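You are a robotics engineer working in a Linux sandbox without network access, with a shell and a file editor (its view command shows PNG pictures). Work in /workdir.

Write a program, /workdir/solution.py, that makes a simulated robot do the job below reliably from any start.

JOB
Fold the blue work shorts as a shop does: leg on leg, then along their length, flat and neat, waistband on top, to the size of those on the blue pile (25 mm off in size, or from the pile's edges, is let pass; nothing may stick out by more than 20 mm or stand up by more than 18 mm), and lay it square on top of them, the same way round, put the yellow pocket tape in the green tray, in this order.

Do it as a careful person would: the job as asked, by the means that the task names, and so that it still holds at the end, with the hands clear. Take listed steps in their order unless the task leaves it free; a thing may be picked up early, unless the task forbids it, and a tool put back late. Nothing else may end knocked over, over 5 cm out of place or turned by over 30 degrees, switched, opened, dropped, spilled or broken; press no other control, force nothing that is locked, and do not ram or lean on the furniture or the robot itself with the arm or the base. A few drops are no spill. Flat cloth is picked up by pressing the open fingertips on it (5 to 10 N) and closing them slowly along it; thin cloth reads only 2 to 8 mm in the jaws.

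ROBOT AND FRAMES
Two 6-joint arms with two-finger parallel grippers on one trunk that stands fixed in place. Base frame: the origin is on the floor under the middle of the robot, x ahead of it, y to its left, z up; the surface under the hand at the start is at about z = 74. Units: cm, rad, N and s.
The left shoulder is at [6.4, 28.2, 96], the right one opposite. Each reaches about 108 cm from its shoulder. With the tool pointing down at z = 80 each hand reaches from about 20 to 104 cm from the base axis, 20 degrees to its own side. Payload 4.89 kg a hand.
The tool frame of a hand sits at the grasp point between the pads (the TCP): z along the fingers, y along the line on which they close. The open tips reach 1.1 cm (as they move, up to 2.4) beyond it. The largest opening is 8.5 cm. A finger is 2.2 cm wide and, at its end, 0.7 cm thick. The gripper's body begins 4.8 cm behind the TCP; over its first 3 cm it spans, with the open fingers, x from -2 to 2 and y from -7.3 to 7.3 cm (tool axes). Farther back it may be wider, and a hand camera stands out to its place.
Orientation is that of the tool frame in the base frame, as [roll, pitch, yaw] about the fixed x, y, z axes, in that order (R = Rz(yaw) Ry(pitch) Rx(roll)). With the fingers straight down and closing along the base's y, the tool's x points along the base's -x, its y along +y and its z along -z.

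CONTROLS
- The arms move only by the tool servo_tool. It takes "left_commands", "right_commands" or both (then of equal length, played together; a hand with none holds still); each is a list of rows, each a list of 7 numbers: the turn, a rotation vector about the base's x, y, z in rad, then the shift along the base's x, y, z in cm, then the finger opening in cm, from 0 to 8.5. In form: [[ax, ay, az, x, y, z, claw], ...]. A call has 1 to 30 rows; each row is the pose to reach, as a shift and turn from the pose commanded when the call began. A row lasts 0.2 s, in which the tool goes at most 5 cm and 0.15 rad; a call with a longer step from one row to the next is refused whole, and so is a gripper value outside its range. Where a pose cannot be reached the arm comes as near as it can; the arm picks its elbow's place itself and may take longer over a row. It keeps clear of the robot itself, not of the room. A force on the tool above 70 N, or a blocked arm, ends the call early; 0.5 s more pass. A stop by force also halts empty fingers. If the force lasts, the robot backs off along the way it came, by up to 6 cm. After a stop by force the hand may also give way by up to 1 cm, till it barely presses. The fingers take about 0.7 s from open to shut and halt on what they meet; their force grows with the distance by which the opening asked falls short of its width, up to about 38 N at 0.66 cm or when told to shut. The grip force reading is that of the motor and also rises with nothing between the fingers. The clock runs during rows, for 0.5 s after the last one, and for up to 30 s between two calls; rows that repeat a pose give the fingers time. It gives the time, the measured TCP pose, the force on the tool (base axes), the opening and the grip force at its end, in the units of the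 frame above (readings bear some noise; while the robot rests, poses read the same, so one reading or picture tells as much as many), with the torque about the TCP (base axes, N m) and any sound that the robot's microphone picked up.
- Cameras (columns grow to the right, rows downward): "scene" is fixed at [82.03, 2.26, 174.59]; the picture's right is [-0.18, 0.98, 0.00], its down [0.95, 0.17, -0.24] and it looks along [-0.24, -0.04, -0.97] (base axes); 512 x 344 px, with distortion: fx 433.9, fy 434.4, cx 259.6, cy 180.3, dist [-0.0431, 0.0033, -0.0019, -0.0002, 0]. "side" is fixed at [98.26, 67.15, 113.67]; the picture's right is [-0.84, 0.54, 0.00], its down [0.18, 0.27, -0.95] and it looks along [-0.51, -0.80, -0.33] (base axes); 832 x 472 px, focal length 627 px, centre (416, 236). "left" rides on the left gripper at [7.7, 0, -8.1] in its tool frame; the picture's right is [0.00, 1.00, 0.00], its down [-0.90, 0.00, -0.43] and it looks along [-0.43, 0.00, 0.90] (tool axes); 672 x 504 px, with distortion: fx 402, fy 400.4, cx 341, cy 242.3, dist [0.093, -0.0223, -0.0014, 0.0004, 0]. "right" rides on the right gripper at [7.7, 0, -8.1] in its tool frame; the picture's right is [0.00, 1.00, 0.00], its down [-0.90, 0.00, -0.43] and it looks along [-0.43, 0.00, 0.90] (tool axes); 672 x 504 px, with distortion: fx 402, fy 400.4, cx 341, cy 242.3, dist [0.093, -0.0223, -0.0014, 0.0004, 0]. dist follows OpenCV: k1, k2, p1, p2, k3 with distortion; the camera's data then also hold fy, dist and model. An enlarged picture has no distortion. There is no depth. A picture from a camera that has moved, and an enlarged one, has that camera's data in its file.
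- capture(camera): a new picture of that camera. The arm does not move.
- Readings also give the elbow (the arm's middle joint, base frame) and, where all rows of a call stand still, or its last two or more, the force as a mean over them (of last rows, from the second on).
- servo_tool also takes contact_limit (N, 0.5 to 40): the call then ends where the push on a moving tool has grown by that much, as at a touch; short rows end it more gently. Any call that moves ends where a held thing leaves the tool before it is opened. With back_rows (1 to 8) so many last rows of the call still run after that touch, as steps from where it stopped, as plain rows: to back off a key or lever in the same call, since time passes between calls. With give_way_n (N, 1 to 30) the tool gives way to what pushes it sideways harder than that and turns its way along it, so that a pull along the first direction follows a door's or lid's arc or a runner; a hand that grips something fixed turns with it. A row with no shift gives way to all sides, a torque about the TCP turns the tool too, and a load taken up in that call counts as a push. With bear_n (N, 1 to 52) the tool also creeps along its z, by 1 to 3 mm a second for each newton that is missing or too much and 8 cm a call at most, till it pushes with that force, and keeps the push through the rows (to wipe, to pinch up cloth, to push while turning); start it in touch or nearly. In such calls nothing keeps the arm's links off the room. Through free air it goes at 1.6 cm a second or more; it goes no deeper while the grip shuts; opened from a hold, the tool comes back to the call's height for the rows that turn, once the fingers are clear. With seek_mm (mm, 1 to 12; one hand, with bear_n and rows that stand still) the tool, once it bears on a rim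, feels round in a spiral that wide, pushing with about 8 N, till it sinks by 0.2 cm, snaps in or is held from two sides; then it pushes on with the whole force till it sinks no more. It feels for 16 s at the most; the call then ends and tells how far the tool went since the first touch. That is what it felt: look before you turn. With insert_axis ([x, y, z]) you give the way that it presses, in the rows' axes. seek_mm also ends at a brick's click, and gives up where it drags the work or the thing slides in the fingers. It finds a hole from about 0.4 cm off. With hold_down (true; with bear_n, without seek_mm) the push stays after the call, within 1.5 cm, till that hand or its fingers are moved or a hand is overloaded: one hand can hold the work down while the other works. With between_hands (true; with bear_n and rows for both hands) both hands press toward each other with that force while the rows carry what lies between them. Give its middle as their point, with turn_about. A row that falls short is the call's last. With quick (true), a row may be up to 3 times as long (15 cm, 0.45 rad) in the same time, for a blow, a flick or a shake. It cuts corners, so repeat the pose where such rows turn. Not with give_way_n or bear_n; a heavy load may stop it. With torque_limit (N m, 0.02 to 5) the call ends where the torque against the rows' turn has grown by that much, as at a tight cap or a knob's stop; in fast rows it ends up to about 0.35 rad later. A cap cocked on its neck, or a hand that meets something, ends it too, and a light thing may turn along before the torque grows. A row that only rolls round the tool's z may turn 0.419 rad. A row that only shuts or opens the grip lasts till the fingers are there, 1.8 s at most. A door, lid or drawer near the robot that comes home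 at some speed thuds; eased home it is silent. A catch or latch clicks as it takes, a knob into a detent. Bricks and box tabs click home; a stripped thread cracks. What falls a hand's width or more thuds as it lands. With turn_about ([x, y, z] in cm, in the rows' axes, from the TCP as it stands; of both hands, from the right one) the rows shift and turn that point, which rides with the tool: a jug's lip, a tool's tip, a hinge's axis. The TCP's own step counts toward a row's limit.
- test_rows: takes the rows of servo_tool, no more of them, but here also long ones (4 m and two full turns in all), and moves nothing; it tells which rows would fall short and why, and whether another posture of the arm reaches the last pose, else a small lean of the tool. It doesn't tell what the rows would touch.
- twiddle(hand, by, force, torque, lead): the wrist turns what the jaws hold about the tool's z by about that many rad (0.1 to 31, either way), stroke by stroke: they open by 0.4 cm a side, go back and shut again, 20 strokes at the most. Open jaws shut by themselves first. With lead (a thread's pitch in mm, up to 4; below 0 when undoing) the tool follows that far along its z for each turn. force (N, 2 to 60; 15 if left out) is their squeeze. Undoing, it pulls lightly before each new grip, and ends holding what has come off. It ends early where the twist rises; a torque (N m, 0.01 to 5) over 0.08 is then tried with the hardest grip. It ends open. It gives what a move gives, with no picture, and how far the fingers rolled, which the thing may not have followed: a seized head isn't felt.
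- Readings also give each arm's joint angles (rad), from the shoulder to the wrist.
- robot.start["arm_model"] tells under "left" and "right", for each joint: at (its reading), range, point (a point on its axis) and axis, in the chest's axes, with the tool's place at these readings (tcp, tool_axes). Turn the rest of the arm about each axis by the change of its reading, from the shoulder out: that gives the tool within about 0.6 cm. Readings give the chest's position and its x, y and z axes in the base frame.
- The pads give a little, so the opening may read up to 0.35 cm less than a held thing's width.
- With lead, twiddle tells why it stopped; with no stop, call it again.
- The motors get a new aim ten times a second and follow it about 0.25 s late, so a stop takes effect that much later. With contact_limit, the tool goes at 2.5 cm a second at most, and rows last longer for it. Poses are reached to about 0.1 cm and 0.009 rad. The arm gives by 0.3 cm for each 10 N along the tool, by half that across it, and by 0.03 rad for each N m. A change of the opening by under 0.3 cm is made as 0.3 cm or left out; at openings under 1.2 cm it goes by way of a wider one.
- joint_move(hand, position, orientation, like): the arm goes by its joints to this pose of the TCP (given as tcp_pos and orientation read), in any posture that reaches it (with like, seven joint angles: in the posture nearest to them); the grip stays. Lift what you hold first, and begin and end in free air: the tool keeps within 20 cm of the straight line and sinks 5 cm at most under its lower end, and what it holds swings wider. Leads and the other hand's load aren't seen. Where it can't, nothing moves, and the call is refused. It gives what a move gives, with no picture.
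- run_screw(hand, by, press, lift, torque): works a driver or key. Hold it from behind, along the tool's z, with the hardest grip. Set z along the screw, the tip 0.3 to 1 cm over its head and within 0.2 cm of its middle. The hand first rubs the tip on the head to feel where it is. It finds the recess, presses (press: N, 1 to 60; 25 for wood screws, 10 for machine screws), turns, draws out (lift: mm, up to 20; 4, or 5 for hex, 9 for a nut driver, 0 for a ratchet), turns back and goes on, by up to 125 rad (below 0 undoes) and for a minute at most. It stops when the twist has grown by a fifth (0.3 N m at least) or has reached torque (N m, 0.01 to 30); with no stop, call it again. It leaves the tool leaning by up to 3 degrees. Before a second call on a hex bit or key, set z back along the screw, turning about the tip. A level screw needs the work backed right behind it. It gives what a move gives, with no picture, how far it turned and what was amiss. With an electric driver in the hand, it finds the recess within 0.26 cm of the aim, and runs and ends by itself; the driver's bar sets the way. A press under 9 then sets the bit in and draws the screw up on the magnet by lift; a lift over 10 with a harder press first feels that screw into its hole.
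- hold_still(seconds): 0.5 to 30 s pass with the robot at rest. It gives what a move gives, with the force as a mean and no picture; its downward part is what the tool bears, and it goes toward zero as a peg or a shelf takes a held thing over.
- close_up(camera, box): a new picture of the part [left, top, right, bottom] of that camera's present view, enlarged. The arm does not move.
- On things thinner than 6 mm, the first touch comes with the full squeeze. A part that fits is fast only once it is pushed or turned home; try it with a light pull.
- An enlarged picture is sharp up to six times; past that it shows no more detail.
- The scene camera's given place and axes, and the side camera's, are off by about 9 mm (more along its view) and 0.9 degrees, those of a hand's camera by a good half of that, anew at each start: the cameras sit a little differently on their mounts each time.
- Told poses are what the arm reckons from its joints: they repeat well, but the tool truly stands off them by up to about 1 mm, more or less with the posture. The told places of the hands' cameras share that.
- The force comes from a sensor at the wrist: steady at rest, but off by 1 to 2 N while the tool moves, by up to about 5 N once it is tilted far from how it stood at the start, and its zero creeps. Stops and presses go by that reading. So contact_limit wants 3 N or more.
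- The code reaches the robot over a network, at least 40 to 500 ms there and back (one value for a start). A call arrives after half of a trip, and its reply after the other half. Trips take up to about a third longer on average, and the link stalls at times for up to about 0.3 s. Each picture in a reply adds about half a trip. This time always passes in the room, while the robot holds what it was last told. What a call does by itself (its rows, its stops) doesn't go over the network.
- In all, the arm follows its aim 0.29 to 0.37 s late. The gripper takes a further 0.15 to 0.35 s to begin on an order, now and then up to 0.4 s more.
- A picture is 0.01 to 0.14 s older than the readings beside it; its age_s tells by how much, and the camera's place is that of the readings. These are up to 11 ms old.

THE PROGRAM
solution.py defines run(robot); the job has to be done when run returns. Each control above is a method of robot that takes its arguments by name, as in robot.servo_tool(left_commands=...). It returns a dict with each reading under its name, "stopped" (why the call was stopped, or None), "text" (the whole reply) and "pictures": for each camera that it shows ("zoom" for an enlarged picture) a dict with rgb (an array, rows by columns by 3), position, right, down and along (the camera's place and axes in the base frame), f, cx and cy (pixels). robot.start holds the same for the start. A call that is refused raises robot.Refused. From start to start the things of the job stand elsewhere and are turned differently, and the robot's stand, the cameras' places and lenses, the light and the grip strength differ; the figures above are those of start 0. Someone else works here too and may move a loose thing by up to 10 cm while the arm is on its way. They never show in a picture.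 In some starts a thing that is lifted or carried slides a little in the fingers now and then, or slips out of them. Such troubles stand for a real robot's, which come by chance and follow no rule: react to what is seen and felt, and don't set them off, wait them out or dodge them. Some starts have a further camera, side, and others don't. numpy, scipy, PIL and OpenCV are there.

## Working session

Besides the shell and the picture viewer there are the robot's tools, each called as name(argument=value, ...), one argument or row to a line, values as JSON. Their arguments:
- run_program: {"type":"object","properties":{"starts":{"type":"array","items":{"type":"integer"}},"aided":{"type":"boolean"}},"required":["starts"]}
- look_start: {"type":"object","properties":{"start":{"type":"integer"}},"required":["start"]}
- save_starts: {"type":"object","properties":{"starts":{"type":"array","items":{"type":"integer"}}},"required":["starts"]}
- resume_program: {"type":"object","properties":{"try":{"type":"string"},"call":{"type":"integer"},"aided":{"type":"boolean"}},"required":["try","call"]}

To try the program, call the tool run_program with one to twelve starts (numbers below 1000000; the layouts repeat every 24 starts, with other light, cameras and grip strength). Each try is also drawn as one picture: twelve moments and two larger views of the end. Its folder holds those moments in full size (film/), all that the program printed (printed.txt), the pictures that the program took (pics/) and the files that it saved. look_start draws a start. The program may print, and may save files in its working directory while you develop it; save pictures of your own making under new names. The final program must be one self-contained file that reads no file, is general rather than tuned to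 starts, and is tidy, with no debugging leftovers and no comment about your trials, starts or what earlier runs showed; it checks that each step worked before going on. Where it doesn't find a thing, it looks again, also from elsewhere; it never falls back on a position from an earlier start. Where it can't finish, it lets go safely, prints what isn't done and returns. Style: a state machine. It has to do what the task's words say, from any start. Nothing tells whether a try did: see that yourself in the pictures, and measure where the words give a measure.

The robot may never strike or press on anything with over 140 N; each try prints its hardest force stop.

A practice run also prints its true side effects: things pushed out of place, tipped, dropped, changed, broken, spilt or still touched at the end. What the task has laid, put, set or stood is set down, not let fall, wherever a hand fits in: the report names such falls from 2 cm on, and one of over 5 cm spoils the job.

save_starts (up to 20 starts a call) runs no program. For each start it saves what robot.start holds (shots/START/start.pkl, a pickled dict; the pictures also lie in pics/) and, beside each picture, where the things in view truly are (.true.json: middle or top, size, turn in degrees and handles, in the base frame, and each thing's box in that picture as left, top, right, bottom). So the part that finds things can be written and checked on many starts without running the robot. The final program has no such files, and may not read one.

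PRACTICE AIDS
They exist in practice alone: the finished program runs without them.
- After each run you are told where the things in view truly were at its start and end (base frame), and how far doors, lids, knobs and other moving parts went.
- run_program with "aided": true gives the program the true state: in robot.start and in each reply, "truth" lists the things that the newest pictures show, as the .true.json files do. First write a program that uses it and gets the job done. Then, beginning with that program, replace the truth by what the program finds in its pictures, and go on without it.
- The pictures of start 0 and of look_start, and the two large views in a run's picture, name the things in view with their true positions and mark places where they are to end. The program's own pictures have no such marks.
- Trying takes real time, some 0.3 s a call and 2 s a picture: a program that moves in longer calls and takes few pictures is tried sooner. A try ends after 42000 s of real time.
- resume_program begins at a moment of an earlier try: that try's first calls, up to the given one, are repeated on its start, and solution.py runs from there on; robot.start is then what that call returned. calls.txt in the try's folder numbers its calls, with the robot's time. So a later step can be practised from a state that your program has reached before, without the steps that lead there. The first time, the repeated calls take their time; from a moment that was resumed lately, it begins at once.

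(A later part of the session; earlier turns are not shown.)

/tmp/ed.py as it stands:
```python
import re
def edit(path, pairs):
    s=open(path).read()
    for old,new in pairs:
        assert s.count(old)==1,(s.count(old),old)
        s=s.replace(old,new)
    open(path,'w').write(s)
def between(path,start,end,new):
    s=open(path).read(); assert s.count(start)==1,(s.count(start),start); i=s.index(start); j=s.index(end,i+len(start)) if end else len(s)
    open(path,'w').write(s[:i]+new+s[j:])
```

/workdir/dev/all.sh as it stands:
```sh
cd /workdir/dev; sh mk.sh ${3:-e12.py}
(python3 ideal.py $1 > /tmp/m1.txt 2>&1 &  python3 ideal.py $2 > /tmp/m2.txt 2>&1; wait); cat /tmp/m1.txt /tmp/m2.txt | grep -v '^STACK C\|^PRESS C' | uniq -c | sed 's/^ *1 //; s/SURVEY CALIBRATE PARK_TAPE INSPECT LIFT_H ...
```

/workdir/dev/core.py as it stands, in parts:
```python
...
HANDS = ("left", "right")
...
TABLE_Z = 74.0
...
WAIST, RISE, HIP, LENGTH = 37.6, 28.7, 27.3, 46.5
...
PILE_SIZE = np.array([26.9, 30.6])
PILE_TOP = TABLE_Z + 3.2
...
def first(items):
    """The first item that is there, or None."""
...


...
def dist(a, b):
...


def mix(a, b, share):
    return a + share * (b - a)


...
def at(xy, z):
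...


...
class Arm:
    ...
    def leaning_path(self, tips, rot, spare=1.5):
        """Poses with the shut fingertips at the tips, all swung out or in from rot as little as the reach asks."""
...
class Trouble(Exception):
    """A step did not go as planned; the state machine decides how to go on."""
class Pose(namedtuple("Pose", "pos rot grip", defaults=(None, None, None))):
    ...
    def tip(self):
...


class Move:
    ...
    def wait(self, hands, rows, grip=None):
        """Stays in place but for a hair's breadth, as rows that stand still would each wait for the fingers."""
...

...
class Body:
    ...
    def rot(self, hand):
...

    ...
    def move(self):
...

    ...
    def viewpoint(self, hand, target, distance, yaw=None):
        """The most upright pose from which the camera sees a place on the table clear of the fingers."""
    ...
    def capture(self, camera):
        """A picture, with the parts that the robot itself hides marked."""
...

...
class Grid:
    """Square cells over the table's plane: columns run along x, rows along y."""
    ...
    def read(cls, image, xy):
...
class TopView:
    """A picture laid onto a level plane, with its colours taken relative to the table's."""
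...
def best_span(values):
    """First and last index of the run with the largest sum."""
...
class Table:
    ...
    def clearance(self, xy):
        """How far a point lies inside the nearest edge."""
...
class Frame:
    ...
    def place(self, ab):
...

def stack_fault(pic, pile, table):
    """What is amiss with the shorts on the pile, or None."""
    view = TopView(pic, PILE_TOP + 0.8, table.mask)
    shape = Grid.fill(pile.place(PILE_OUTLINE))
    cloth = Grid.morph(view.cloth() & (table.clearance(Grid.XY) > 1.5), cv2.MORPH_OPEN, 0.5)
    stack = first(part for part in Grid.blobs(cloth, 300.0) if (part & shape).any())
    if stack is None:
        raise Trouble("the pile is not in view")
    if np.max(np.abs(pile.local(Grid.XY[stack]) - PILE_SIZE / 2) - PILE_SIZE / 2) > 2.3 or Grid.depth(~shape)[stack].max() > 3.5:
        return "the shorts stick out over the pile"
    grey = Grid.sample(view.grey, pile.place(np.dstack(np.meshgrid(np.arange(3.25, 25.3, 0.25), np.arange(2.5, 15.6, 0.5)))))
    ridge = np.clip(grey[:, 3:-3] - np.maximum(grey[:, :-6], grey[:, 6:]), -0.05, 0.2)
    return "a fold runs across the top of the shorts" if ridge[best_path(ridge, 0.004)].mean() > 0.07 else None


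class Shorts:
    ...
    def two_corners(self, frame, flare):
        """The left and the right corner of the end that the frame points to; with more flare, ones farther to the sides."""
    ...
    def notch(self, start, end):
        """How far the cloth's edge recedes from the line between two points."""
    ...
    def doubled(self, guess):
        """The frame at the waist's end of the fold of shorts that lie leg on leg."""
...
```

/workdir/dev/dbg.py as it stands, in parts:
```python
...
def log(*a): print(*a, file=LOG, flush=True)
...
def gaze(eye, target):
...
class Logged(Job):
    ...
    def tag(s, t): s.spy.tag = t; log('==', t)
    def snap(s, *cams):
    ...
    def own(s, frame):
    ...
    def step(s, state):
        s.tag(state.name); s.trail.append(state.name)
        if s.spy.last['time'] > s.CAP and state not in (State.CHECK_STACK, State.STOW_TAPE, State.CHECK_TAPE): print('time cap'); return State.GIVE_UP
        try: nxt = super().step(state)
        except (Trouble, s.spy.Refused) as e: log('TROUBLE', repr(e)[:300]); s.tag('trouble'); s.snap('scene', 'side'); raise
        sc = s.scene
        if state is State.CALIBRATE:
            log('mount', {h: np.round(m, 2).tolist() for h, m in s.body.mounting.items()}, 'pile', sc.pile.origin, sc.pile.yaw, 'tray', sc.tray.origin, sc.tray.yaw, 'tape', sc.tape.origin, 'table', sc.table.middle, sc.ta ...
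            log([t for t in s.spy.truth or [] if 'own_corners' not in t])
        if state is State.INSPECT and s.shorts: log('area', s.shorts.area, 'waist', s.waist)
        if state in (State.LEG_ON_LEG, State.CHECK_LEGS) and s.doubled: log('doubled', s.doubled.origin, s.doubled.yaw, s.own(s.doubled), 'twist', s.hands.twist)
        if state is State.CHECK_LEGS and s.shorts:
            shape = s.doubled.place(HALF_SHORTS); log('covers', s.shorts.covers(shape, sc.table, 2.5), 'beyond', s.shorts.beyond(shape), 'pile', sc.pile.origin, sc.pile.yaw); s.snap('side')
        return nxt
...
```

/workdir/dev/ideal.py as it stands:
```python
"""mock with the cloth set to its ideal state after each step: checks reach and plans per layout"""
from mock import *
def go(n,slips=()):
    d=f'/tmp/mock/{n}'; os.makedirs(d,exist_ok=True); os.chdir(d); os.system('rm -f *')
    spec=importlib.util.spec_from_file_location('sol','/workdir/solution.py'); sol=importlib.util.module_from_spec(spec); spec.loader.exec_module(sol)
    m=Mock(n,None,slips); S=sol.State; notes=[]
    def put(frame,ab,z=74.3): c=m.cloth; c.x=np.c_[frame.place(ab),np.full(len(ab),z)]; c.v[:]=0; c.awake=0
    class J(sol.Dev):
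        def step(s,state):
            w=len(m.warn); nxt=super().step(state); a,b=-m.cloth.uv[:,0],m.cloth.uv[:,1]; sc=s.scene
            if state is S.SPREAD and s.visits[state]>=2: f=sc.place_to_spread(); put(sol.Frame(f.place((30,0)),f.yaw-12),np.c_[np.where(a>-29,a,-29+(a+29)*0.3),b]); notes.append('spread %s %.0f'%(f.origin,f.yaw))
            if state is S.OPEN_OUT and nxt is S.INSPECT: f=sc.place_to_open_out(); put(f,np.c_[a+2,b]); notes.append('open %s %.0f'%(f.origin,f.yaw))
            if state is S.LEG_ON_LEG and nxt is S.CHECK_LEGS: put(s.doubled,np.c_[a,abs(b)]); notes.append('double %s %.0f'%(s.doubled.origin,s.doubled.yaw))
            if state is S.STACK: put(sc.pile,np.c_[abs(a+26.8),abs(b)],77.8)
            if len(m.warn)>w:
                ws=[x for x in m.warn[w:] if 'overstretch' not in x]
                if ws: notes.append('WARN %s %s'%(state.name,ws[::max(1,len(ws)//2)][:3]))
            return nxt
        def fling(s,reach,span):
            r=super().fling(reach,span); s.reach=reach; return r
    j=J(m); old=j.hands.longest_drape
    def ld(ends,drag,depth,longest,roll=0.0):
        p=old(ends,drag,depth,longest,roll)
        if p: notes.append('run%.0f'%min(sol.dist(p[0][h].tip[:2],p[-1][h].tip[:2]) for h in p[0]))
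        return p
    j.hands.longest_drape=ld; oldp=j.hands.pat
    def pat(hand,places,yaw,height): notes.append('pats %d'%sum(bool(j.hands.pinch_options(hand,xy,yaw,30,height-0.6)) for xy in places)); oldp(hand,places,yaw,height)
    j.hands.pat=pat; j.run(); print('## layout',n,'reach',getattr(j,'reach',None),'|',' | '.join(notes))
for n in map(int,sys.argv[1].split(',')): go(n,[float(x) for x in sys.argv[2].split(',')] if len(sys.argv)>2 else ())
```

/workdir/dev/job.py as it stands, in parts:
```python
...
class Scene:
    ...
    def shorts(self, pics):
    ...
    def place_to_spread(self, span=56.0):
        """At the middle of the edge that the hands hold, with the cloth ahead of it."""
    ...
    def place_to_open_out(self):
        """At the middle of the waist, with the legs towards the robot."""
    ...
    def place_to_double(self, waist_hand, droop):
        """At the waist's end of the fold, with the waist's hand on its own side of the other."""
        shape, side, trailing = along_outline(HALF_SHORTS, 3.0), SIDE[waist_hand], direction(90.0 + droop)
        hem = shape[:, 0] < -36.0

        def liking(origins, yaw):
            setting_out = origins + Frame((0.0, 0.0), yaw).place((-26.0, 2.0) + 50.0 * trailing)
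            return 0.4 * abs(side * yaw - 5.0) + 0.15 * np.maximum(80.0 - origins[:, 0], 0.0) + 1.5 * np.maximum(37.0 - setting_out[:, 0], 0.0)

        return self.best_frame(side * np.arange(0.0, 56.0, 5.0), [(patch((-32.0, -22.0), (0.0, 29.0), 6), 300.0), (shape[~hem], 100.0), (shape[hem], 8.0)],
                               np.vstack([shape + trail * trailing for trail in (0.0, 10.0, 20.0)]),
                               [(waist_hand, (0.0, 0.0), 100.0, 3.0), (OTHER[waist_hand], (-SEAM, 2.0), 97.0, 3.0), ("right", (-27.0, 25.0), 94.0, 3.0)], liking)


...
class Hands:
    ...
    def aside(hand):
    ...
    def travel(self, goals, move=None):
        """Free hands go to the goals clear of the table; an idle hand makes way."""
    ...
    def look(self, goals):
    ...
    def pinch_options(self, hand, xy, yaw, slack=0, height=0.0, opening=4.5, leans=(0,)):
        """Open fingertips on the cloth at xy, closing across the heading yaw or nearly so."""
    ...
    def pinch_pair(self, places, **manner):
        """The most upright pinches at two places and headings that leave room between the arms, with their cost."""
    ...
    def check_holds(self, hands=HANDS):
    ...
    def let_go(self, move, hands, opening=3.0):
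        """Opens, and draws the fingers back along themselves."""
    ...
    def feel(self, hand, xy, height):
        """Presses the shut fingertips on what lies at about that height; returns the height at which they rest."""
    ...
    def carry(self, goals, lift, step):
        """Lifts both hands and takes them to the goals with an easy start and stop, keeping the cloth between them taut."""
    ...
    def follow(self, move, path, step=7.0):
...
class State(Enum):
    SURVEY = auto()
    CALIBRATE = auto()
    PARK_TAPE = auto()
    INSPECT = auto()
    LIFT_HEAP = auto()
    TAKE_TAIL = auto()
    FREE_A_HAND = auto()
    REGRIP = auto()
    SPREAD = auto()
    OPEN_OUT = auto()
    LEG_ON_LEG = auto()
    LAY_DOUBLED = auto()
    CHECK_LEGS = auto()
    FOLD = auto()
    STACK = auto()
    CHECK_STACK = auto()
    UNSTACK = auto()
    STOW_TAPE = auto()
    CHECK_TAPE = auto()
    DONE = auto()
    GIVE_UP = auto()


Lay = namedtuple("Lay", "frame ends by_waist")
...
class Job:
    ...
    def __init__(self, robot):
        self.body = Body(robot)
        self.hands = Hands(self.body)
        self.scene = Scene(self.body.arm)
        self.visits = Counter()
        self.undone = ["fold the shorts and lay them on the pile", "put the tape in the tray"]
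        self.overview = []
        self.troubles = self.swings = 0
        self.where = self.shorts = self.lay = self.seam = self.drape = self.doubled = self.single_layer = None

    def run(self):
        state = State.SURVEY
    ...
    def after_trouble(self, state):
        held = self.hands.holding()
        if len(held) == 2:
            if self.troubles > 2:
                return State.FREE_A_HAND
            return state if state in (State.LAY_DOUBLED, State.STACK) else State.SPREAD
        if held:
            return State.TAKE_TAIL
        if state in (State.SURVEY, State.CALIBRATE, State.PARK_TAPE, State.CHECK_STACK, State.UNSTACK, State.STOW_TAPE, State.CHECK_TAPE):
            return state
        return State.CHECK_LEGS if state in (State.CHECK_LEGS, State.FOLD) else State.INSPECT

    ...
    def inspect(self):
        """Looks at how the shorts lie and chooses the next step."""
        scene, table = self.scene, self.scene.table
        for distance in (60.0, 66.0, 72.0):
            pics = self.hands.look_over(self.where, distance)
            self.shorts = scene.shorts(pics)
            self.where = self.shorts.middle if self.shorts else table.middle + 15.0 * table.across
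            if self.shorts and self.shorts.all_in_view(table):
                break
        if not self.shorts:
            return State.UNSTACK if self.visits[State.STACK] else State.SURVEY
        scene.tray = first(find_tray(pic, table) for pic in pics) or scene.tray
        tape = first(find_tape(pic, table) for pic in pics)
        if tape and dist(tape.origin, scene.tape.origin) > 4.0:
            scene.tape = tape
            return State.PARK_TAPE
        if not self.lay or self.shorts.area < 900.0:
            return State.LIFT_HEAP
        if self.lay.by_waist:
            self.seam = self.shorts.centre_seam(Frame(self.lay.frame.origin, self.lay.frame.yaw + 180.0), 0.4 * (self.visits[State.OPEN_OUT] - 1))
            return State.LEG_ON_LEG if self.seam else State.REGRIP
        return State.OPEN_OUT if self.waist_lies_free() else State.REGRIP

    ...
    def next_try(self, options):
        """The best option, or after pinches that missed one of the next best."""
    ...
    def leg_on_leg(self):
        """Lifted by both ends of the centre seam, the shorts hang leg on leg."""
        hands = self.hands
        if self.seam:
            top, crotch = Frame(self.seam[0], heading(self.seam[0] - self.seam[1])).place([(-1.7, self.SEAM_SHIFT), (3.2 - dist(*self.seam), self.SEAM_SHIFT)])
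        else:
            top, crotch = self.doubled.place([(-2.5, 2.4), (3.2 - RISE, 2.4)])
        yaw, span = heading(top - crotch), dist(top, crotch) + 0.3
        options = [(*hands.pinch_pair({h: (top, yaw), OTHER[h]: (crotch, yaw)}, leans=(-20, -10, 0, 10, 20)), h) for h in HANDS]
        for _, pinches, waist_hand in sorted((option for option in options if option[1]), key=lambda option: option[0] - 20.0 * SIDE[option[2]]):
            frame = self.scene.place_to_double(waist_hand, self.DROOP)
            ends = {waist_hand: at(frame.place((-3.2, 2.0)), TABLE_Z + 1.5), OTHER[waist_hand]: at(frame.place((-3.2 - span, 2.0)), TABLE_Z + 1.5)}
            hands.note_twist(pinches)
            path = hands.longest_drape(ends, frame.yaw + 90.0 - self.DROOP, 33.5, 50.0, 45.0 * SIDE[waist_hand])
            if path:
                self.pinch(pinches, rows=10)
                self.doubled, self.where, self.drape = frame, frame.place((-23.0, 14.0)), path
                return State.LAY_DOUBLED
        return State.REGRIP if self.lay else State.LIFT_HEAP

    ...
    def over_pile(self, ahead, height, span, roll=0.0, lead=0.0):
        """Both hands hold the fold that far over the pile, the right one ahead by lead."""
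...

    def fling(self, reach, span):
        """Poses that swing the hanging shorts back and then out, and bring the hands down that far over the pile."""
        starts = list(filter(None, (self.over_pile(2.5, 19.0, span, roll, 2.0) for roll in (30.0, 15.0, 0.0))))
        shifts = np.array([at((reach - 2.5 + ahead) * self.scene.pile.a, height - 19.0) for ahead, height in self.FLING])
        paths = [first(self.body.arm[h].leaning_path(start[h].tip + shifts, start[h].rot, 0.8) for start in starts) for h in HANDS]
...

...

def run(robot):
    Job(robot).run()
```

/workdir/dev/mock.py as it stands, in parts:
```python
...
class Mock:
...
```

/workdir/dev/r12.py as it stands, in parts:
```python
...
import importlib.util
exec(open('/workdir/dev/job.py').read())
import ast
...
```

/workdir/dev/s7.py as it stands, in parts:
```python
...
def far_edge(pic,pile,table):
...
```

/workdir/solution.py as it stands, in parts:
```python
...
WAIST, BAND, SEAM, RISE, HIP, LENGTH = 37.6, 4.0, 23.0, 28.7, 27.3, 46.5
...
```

View /tmp/a.png

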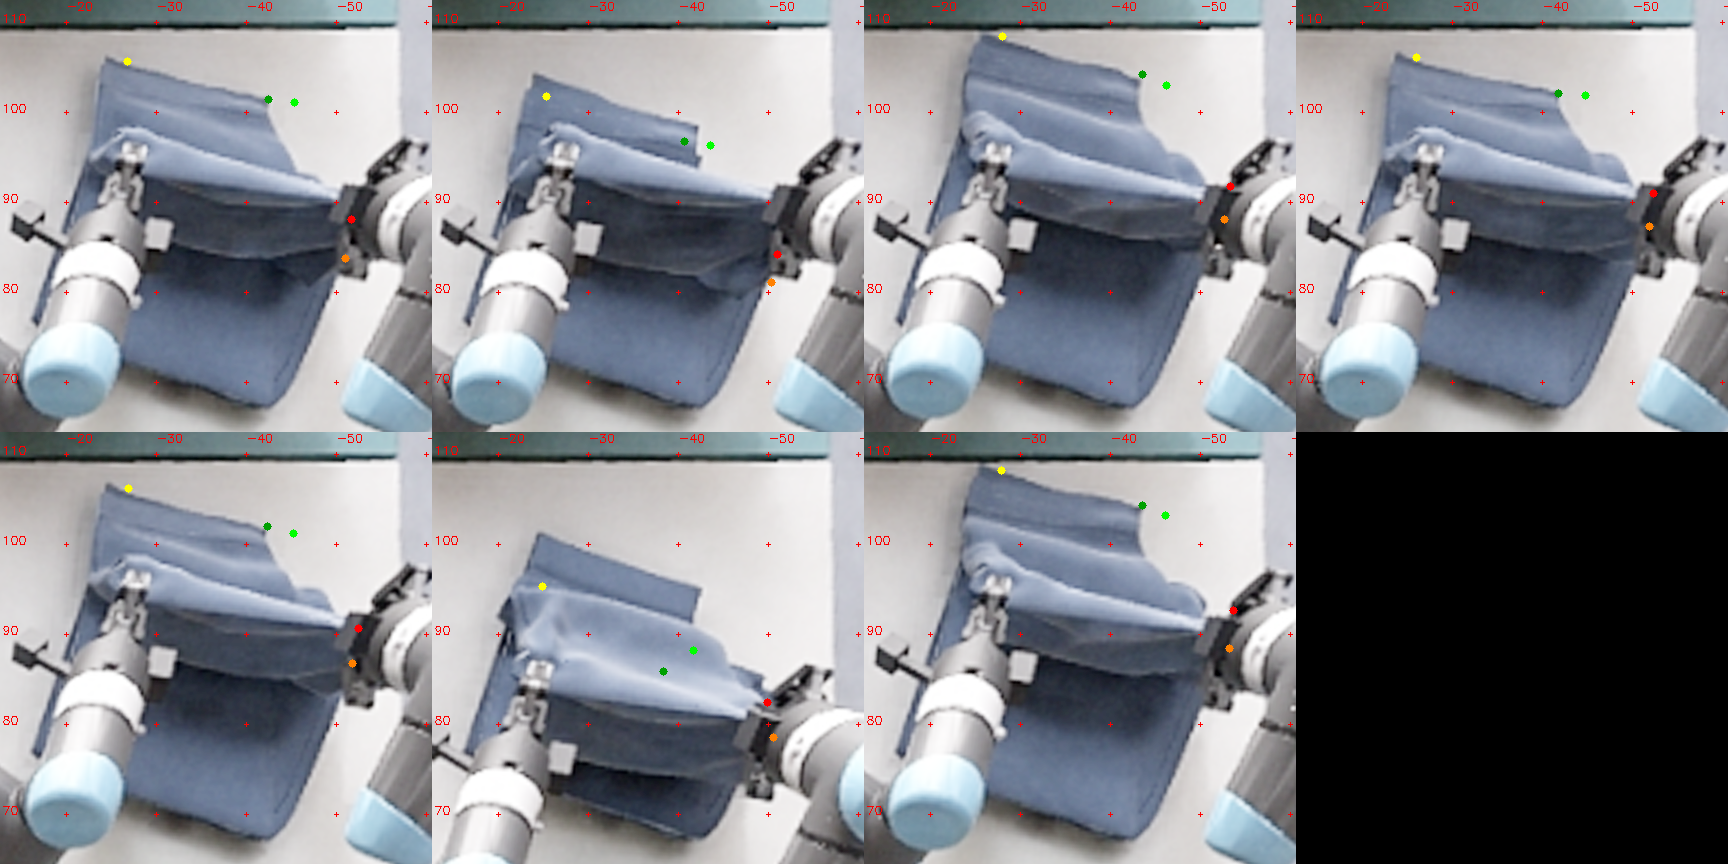

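```bash
cd /workdir/dev; cat > /tmp/e4.py <<'E'
exec(open('/tmp/ed.py').read())
C='/workdir/dev/core.py'; J='/workdir/dev/job.py'
edit(C,[('''def stack_fault(pic, pile, table):''','''def far_edge(pic, pile, table):
    """How far the cloth reaches ahead, in lanes along the pile's length; NaN in lanes that are hidden."""
    view, ahead = TopView(pic, PILE_TOP, table.mask), np.arange(22.0, 40.0, 0.25)
    lanes = pile.place(np.dstack(np.meshgrid(ahead, np.arange(4.0, 14.1))))
    cloth, bare = Grid.read(view.cloth(), lanes) & (table.clearance(lanes) > 1.0), Grid.read(view.seen & ~view.cloth(), lanes)
    ends = [best_span(lane)[1] for lane in cloth * 1.0 - bare]
    return np.array([ahead[end - 1] if end and lane[end:end + 6].any() else np.nan for end, lane in zip(ends, bare | (table.clearance(lanes) < 1.0))])


def stack_fault(pic, pile, table):''')])
edit(J,[("(-SEAM, 2.0), 97.0","(-24.0, 2.0), 97.0"),
("""        self.pinch(pinches, rows=10)
        return State.STACK
""","""        self.pinch(pinches, rows=10)
        self.pile_edge, self.swings = far_edge(self.body.capture("scene"), self.scene.pile, self.scene.table), 0
        return State.STACK
"""),
("self.doubled = self.single_layer = None\n\n    def run","self.doubled = self.single_layer = self.pile_edge = None\n\n    def run"),
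("    STACK = auto()\n    CHECK_STACK = auto()\n","    FLING = auto()\n    STACK = auto()\n    CHECK_STACK = auto()\n    RESTACK = auto()\n"),
("(State.LAY_DOUBLED, State.STACK)","(State.LAY_DOUBLED, State.FLING, State.STACK)"),
("self.scene.table), 0\n        return State.STACK","self.scene.table), 0\n        return State.FLING"),
("State.UNSTACK if self.visits[State.STACK] else","State.UNSTACK if self.visits[State.FLING] else"),
])
between(J,"    def fling(self, reach, span):","def run(robot):",'''    def swing(self, reach, span):
        """Poses that swing the hanging shorts back and then out, and bring the hands down that far over the pile."""
        starts = list(filter(None, (self.over_pile(2.5, 19.0, span, roll, 2.0) for roll in (30.0, 15.0, 0.0))))
        shifts = np.array([at((reach - 2.5 + ahead) * self.scene.pile.a, height - 19.0) for ahead, height in self.SWINGS[self.swings % len(self.SWINGS)]])
        paths = [first(self.body.arm[h].leaning_path(start[h].tip + shifts, start[h].rot, 0.8) for start in starts) for h in HANDS]
        return [dict(zip(HANDS, poses)) for poses in zip(*paths)] if all(paths) else None

    def fling(self):
        """A short swing lays the waistband beyond the pile; a first pull back shows whether it lies stretched out."""
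        hands, span, pile, table = self.hands, self.hands.span(), self.scene.pile, self.scene.table
        reach = first(ahead for ahead in np.arange(20.0, 5.0, -1.0) if (ahead <= 16.0 or table.clearance(pile.place((ahead + 19.0, 0.0))) > 0.0)
                      and self.swing(ahead, span))
        if not reach:
            raise Trouble("the pile is out of reach")
        swing, pause = self.swing(reach, span), min(reach - 3.0, 9.0)
        self.where = pile.place((13.0, -15.0))
        self.swings += 1
        hands.carry(swing[0], 30.0, 5.0).wait(HANDS, 5).run()
        hands.check_holds()
        hands.follow(self.body.move(), swing[1:], 14.9).run()
        drawn = [self.over_pile(mix(reach - 2.0, pause, s), mix(7.5, 3.5, s), span, mix(30.0, 42.0, s), mix(2.0, 0.7, s)) for s in np.linspace(0.0, 1.0, 4)]
        hands.follow(self.body.move(), drawn, 5.0).run()
        hands.check_holds()
        gains = far_edge(self.body.capture("scene"), pile, table) - self.pile_edge
        tucked_under = np.sum(gains < min(3.3, reach - 9.0)) > 2
        return State.FLING if tucked_under and self.swings < 2 * len(self.SWINGS) else State.STACK

    def stack(self):
        """Draws the shorts back till they lie square on the pile."""
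        hands, span = self.hands, self.hands.span()
        hands.follow(self.body.move(), [self.over_pile(4.0, 2.6, span, 47.0), self.over_pile(2.5, 2.3, span, 50.0), self.over_pile(2.5, 1.3, span, 50.0)], 3.0).run()
        hands.check_holds()
        hands.let_go(self.body.move(), HANDS, 2.6).run()
        return State.CHECK_STACK

    def check_stack(self):
        scene = self.scene
        view = self.body.viewpoint("right", scene.pile.place(PILE_SIZE / 2), 47.0 + 3.0 * (self.visits[State.CHECK_STACK] % 3))
        self.hands.travel({"left": self.hands.aside("left"), "right": view}).wait(HANDS, 1).run()
        fault = stack_fault(self.body.capture("right"), scene.pile, scene.table)
        if fault:
            print("CHECK_STACK:", fault)
            return State.GIVE_UP if self.visits[State.STACK] >= self.MOST_STACKINGS else State.RESTACK if self.visits[State.STACK] % 2 else State.UNSTACK
        self.undone.pop(0)
        return State.STOW_TAPE

    def restack(self):
        """Takes the shorts up by their fold to lay them once more."""
        pile = self.scene.pile
        _, pinches = self.hands.pinch_pair({h: (pile.place((2.5, b)), pile.yaw) for h, b in zip(HANDS, (self.INSET + 0.4, HIP - 3.5))},
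                                           slack=15, height=PILE_TOP - TABLE_Z + 0.9)
        if not pinches:
            return State.UNSTACK
        self.pinch(pinches, rows=10)
        return State.FLING

    def unstack(self):
        """Takes badly laid shorts off the pile again."""
        pile = self.scene.pile
        self.pinch(self.next_try([{"right": pinch} for ab in ((24.0, 3.0), (12.0, 12.0), (5.0, 5.0), (5.0, 20.0), (15.0, 24.0))
                                  for pinch in self.hands.pinch_options("right", pile.place(ab), pile.yaw, 45, PILE_TOP - TABLE_Z + 0.6)[:1]]))
        return State.TAKE_TAIL


''')
E
python3 /tmp/e4.py; cat > e13.py <<'E'
class Dev(Logged):
    CAP = 400.0
    FORCED = 3
    def views(s):
        P = s.scene.pile; old = s.spy.tag; s.spy.tag = 'low'
        s.hands.look({'left': gaze(at(P.place((-2.0, -36.0)), TABLE_Z + 16.0), at(P.place((12.0, 10.0)), PILE_TOP))}); s.snap('side'); s.spy.tag = old
    def probes(s):
        P = s.scene.pile
        try: log('felt', [round(s.hands.feel('right', P.place(ab), PILE_TOP + 0.6), 2) for ab in ((24.8, 3.5), (24.8, 14.5))])
        except Trouble as e: log('no feel', e)
    def step(s, state):
        if state in (State.FOLD, State.FLING, State.STACK, State.RESTACK, State.LAY_DOUBLED, State.CHECK_LEGS): s.CAP += 12
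        if state is State.FOLD and s.visits[state] == 1: s.tag('probe'); s.probes()
        nxt = super().step(state)
        if state in (State.FLING, State.STACK): log('on pile', s.own(s.scene.pile)); print(state.name, s.swings, nxt.name, s.own(s.scene.pile)[:120])
        if state is State.FLING:
            log('edge', s.pile_edge, far_edge(s.body.capture('scene'), s.scene.pile, s.scene.table) - s.pile_edge)
            if s.visits[state] < s.FORCED: nxt = State.FLING
        if state is State.CHECK_STACK:
            log('truth', s.spy.truth)
            try: s.views()
            except Trouble as e: log('no low view', e)
            s.tag('probe'); s.probes()
        return nxt
def run(robot): Dev(robot).run()
E
python3 - <<'E'
exec(open('/tmp/ed.py').read())
edit('/workdir/dev/dbg.py',[("log('area', s.shorts.area, 'waist', s.waist)","log('area', s.shorts.area, 'seam', s.seam, 'lay', s.lay and (s.lay.frame.origin, s.lay.frame.yaw, s.lay.ends, s.lay.by_waist, s.shorts.notch(*s.lay.ends), s.shorts.two_corners(s.lay.frame, 0.5)))"),
("(State.LEG_ON_LEG, State.CHECK_LEGS) and","(State.LAY_DOUBLED, State.CHECK_LEGS) and")])
open('/workdir/dev/ideal.py','w').write('''"""mock with the cloth set to its ideal state after each step: checks reach and plans per layout"""
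from mock import *
def go(n,slips=()):
    d=f'/tmp/mock/{n}'; os.makedirs(d,exist_ok=True); os.chdir(d); os.system('rm -f *')
    spec=importlib.util.spec_from_file_location('sol','/workdir/solution.py'); sol=importlib.util.module_from_spec(spec); spec.loader.exec_module(sol)
    m=Mock(n,None,slips); S=sol.State; notes=[]
    def put(frame,ab,z=74.3): c=m.cloth; c.x=np.c_[frame.place(ab),np.full(len(ab),z)]; c.v[:]=0; c.awake=0
    class J(sol.Dev):
        FORCED=0
        def step(s,state):
            w=len(m.warn); nxt=super().step(state); a,b=-m.cloth.uv[:,0],m.cloth.uv[:,1]; sc=s.scene
            if state is S.SPREAD:
                span=50. if s.visits[state]==1 else 63.; f=sc.place_to_spread(span); t=np.clip((-a-28.7)/17.8,0,1); s.lay=sol.Lay(f,list(f.place([(0,-span/2),(0,span/2)])),False)
                A=37+np.maximum(a,-28.7)-t*(10*abs(b)/29.7); B=b*(1+t*0.15)*(span/63)
                if span==50: B=B*np.interp(a,(-28,0),(1.15,0.45))
                else: B=B-3*A/37
                put(f,np.c_[A,B]); notes.append('spread %s %.0f'%(f.origin,f.yaw))
            if state is S.OPEN_OUT and nxt is S.INSPECT: f=sc.place_to_open_out(); put(f,np.c_[a+2,b]); notes.append('open %s %.0f'%(f.origin,f.yaw))
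            if state is S.LAY_DOUBLED and nxt is S.CHECK_LEGS: put(s.doubled,np.c_[a,abs(b)]); notes.append('double %s %.0f'%(s.doubled.origin,s.doubled.yaw))
            if state is S.FLING:
                put(sc.pile,np.c_[abs(a+26.8)+5.5,abs(b)],77.8); g=sol.far_edge(s.body.capture('scene'),sc.pile,sc.table)-s.pile_edge; notes.append('lanes %d %d'%((~np.isnan(g)).sum(),(~np.isnan(s.pile_edge)).sum())); nxt=S.STACK
            if state is S.STACK: put(sc.pile,np.c_[abs(a+26.8),abs(b)],77.8)
            if len(m.warn)>w:
                ws=[x for x in m.warn[w:] if 'overstretch' not in x]
                if ws: notes.append('WARN %s %s'%(state.name,ws[::max(1,len(ws)//2)][:3]))
            return nxt
        def swing(s,reach,span):
            r=super().swing(reach,span); s.reach=reach; return r
        def pinch(s,pinches,**k):
            if s.trail[-1]=='OPEN_OUT': notes.append('waist tilt %s yaw %s'%([round(np.degrees(np.arccos(-p.pose.rot[2,2]))) for p in pinches.values()],[round(p.yaw-s.lay.frame.yaw) for p in pinches.values()]))
            super().pinch(pinches,**k)
    j=J(m); old=j.hands.longest_drape
    def ld(ends,drag,depth,longest,roll=0.0):
        p=old(ends,drag,depth,longest,roll)
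        if p: notes.append('run%.0f'%min(sol.dist(p[0][h].tip[:2],p[-1][h].tip[:2]) for h in p[0]))
        return p
    j.hands.longest_drape=ld; j.run(); print('## layout',n,'reach',getattr(j,'reach',None),'|',' | '.join(notes))
for n in map(int,sys.argv[1].split(',')): go(n,[float(x) for x in sys.argv[2].split(',')] if len(sys.argv)>2 else ())
''')
open('/workdir/dev/all.sh','w').write('''cd /workdir/dev; sh mk.sh ${3:-e13.py}
(python3 ideal.py $1 > /tmp/m1.txt 2>&1 &  python3 ideal.py $2 > /tmp/m2.txt 2>&1; wait); cat /tmp/m1.txt /tmp/m2.txt | grep -v '^STACK [0-9]\\|^FLING [0-9]' | uniq -c | sed 's/^ *1 //; s/SURVEY CALIBRATE PARK_TAPE INSPECT LIFT_HEAP TAKE_TAIL SPREAD INSPECT/../; s/OPEN_OUT INSPECT LEG_ON_LEG LAY_DOUBLED CHECK_LEGS FOLD FLING STACK CHECK_STACK STOW_TAPE CHECK_TAPE/OK/' | cut -c1-520
''')
E
time sh all.sh 0,1,2 4,7,14
```

```text
.. REGRIP SPREAD INSPECT OK t 236
## layout 0 reach 20.0 | spread [55. 14.] -0 | spread [63. 18.] -15 | waist tilt [20, 20] yaw [45, -23] | run55 | run55 | open [93. 10.] -5 | run50 | double [95. 32.] 5 | lanes 0 11
.. REGRIP SPREAD INSPECT OK t 239
## layout 1 reach 12.0 | spread [55.  8.] 0 | spread [59.  6.] 8 | waist tilt [0, 20] yaw [43, -25] | run58 | run58 | open [95. 12.] 5 | run50 | double [99. 28.] 5 | lanes 11 11
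time cap
Not done: fold the shorts and lay them on the pile
Not done: put the tape in the tray
.. REGRIP SPREAD INSPECT OPEN_OUT REGRIP SPREAD INSPECT OPEN_OUT REGRIP SPREAD INSPECT OPEN_OUT REGRIP SPREAD INSPECT OPEN_OUT REGRIP LIFT_HEAP TAKE_TAIL SPREAD INSPECT OPEN_OUT REGRIP SPREAD INSPECT OPEN_OUT REGRIP SPREAD INSPECT OPEN_OUT REGRIP SPREAD INSPECT OPEN_OUT REGRIP SPREAD INSPECT OPEN_OUT REGRIP LIFT_HEAP TAKE_TAIL SPREAD INSPECT OPEN_OUT REGRIP SPREAD INSPECT OPEN_OUT REGRIP SPREAD INSPECT OPEN_OUT REGRIP SPREAD t 408
## layout 2 reach None | spread [65. 22.] -0 | spread [69. 28.] -8 | spread [69. 28.] -8 | spread [69. 28.] -8 | spread [69. 28.] -8 | spread [69. 28.] -8 | spread [69. 28.] -8 | spread [69. 28.] -8 | spread [69. 28.] -8 | spread [69. 28.] -8 | spread [69. 28.] -8 | spread [69. 28.] -8 | spread [69. 28.] -8 | spread [69. 28.] -8
.. REGRIP SPREAD INSPECT OK t 242
## layout 4 reach 20.0 | spread [55. 24.] -0 | spread [63. 28.] -15 | waist tilt [15, 25] yaw [45, 9] | run55 | run55 | open [93. 20.] -5 | run47 | double [87. 40.] 5 | lanes 0 0
     19 SURVEY: not all the things are in view
Not done: fold the shorts and lay them on the pile
Not done: put the tape in the tray
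SURVEY CALIBRATE PARK_TAPE INSPECT LIFT_HEAP TAKE_TAIL INSPECT LIFT_HEAP TAKE_TAIL INSPECT SURVEY SURVEY SURVEY SURVEY SURVEY SURVEY SURVEY SURVEY SURVEY SURVEY SURVEY SURVEY SURVEY SURVEY SURVEY SURVEY SURVEY SURVEY SURVEY t 314
## layout 7 reach None | WARN CALIBRATE ['call 10 row 2 left unreachable [ 85.  21. 106.]', 'call 10 row 3 left unreachable [ 86.  22. 103.]']
.. REGRIP SPREAD INSPECT OK t 238
## layout 14 reach 18.0 | spread [63. 28.] -8 | spread [63. 28.] -8 | waist tilt [10, 45] yaw [45, 9] | run58 | run58 | open [95. 20.] -5 | run50 | double [91. 40.] 5 | lanes 11 11
real	1m27.936s
user	1m53.955s
sys	0m12.663s
```

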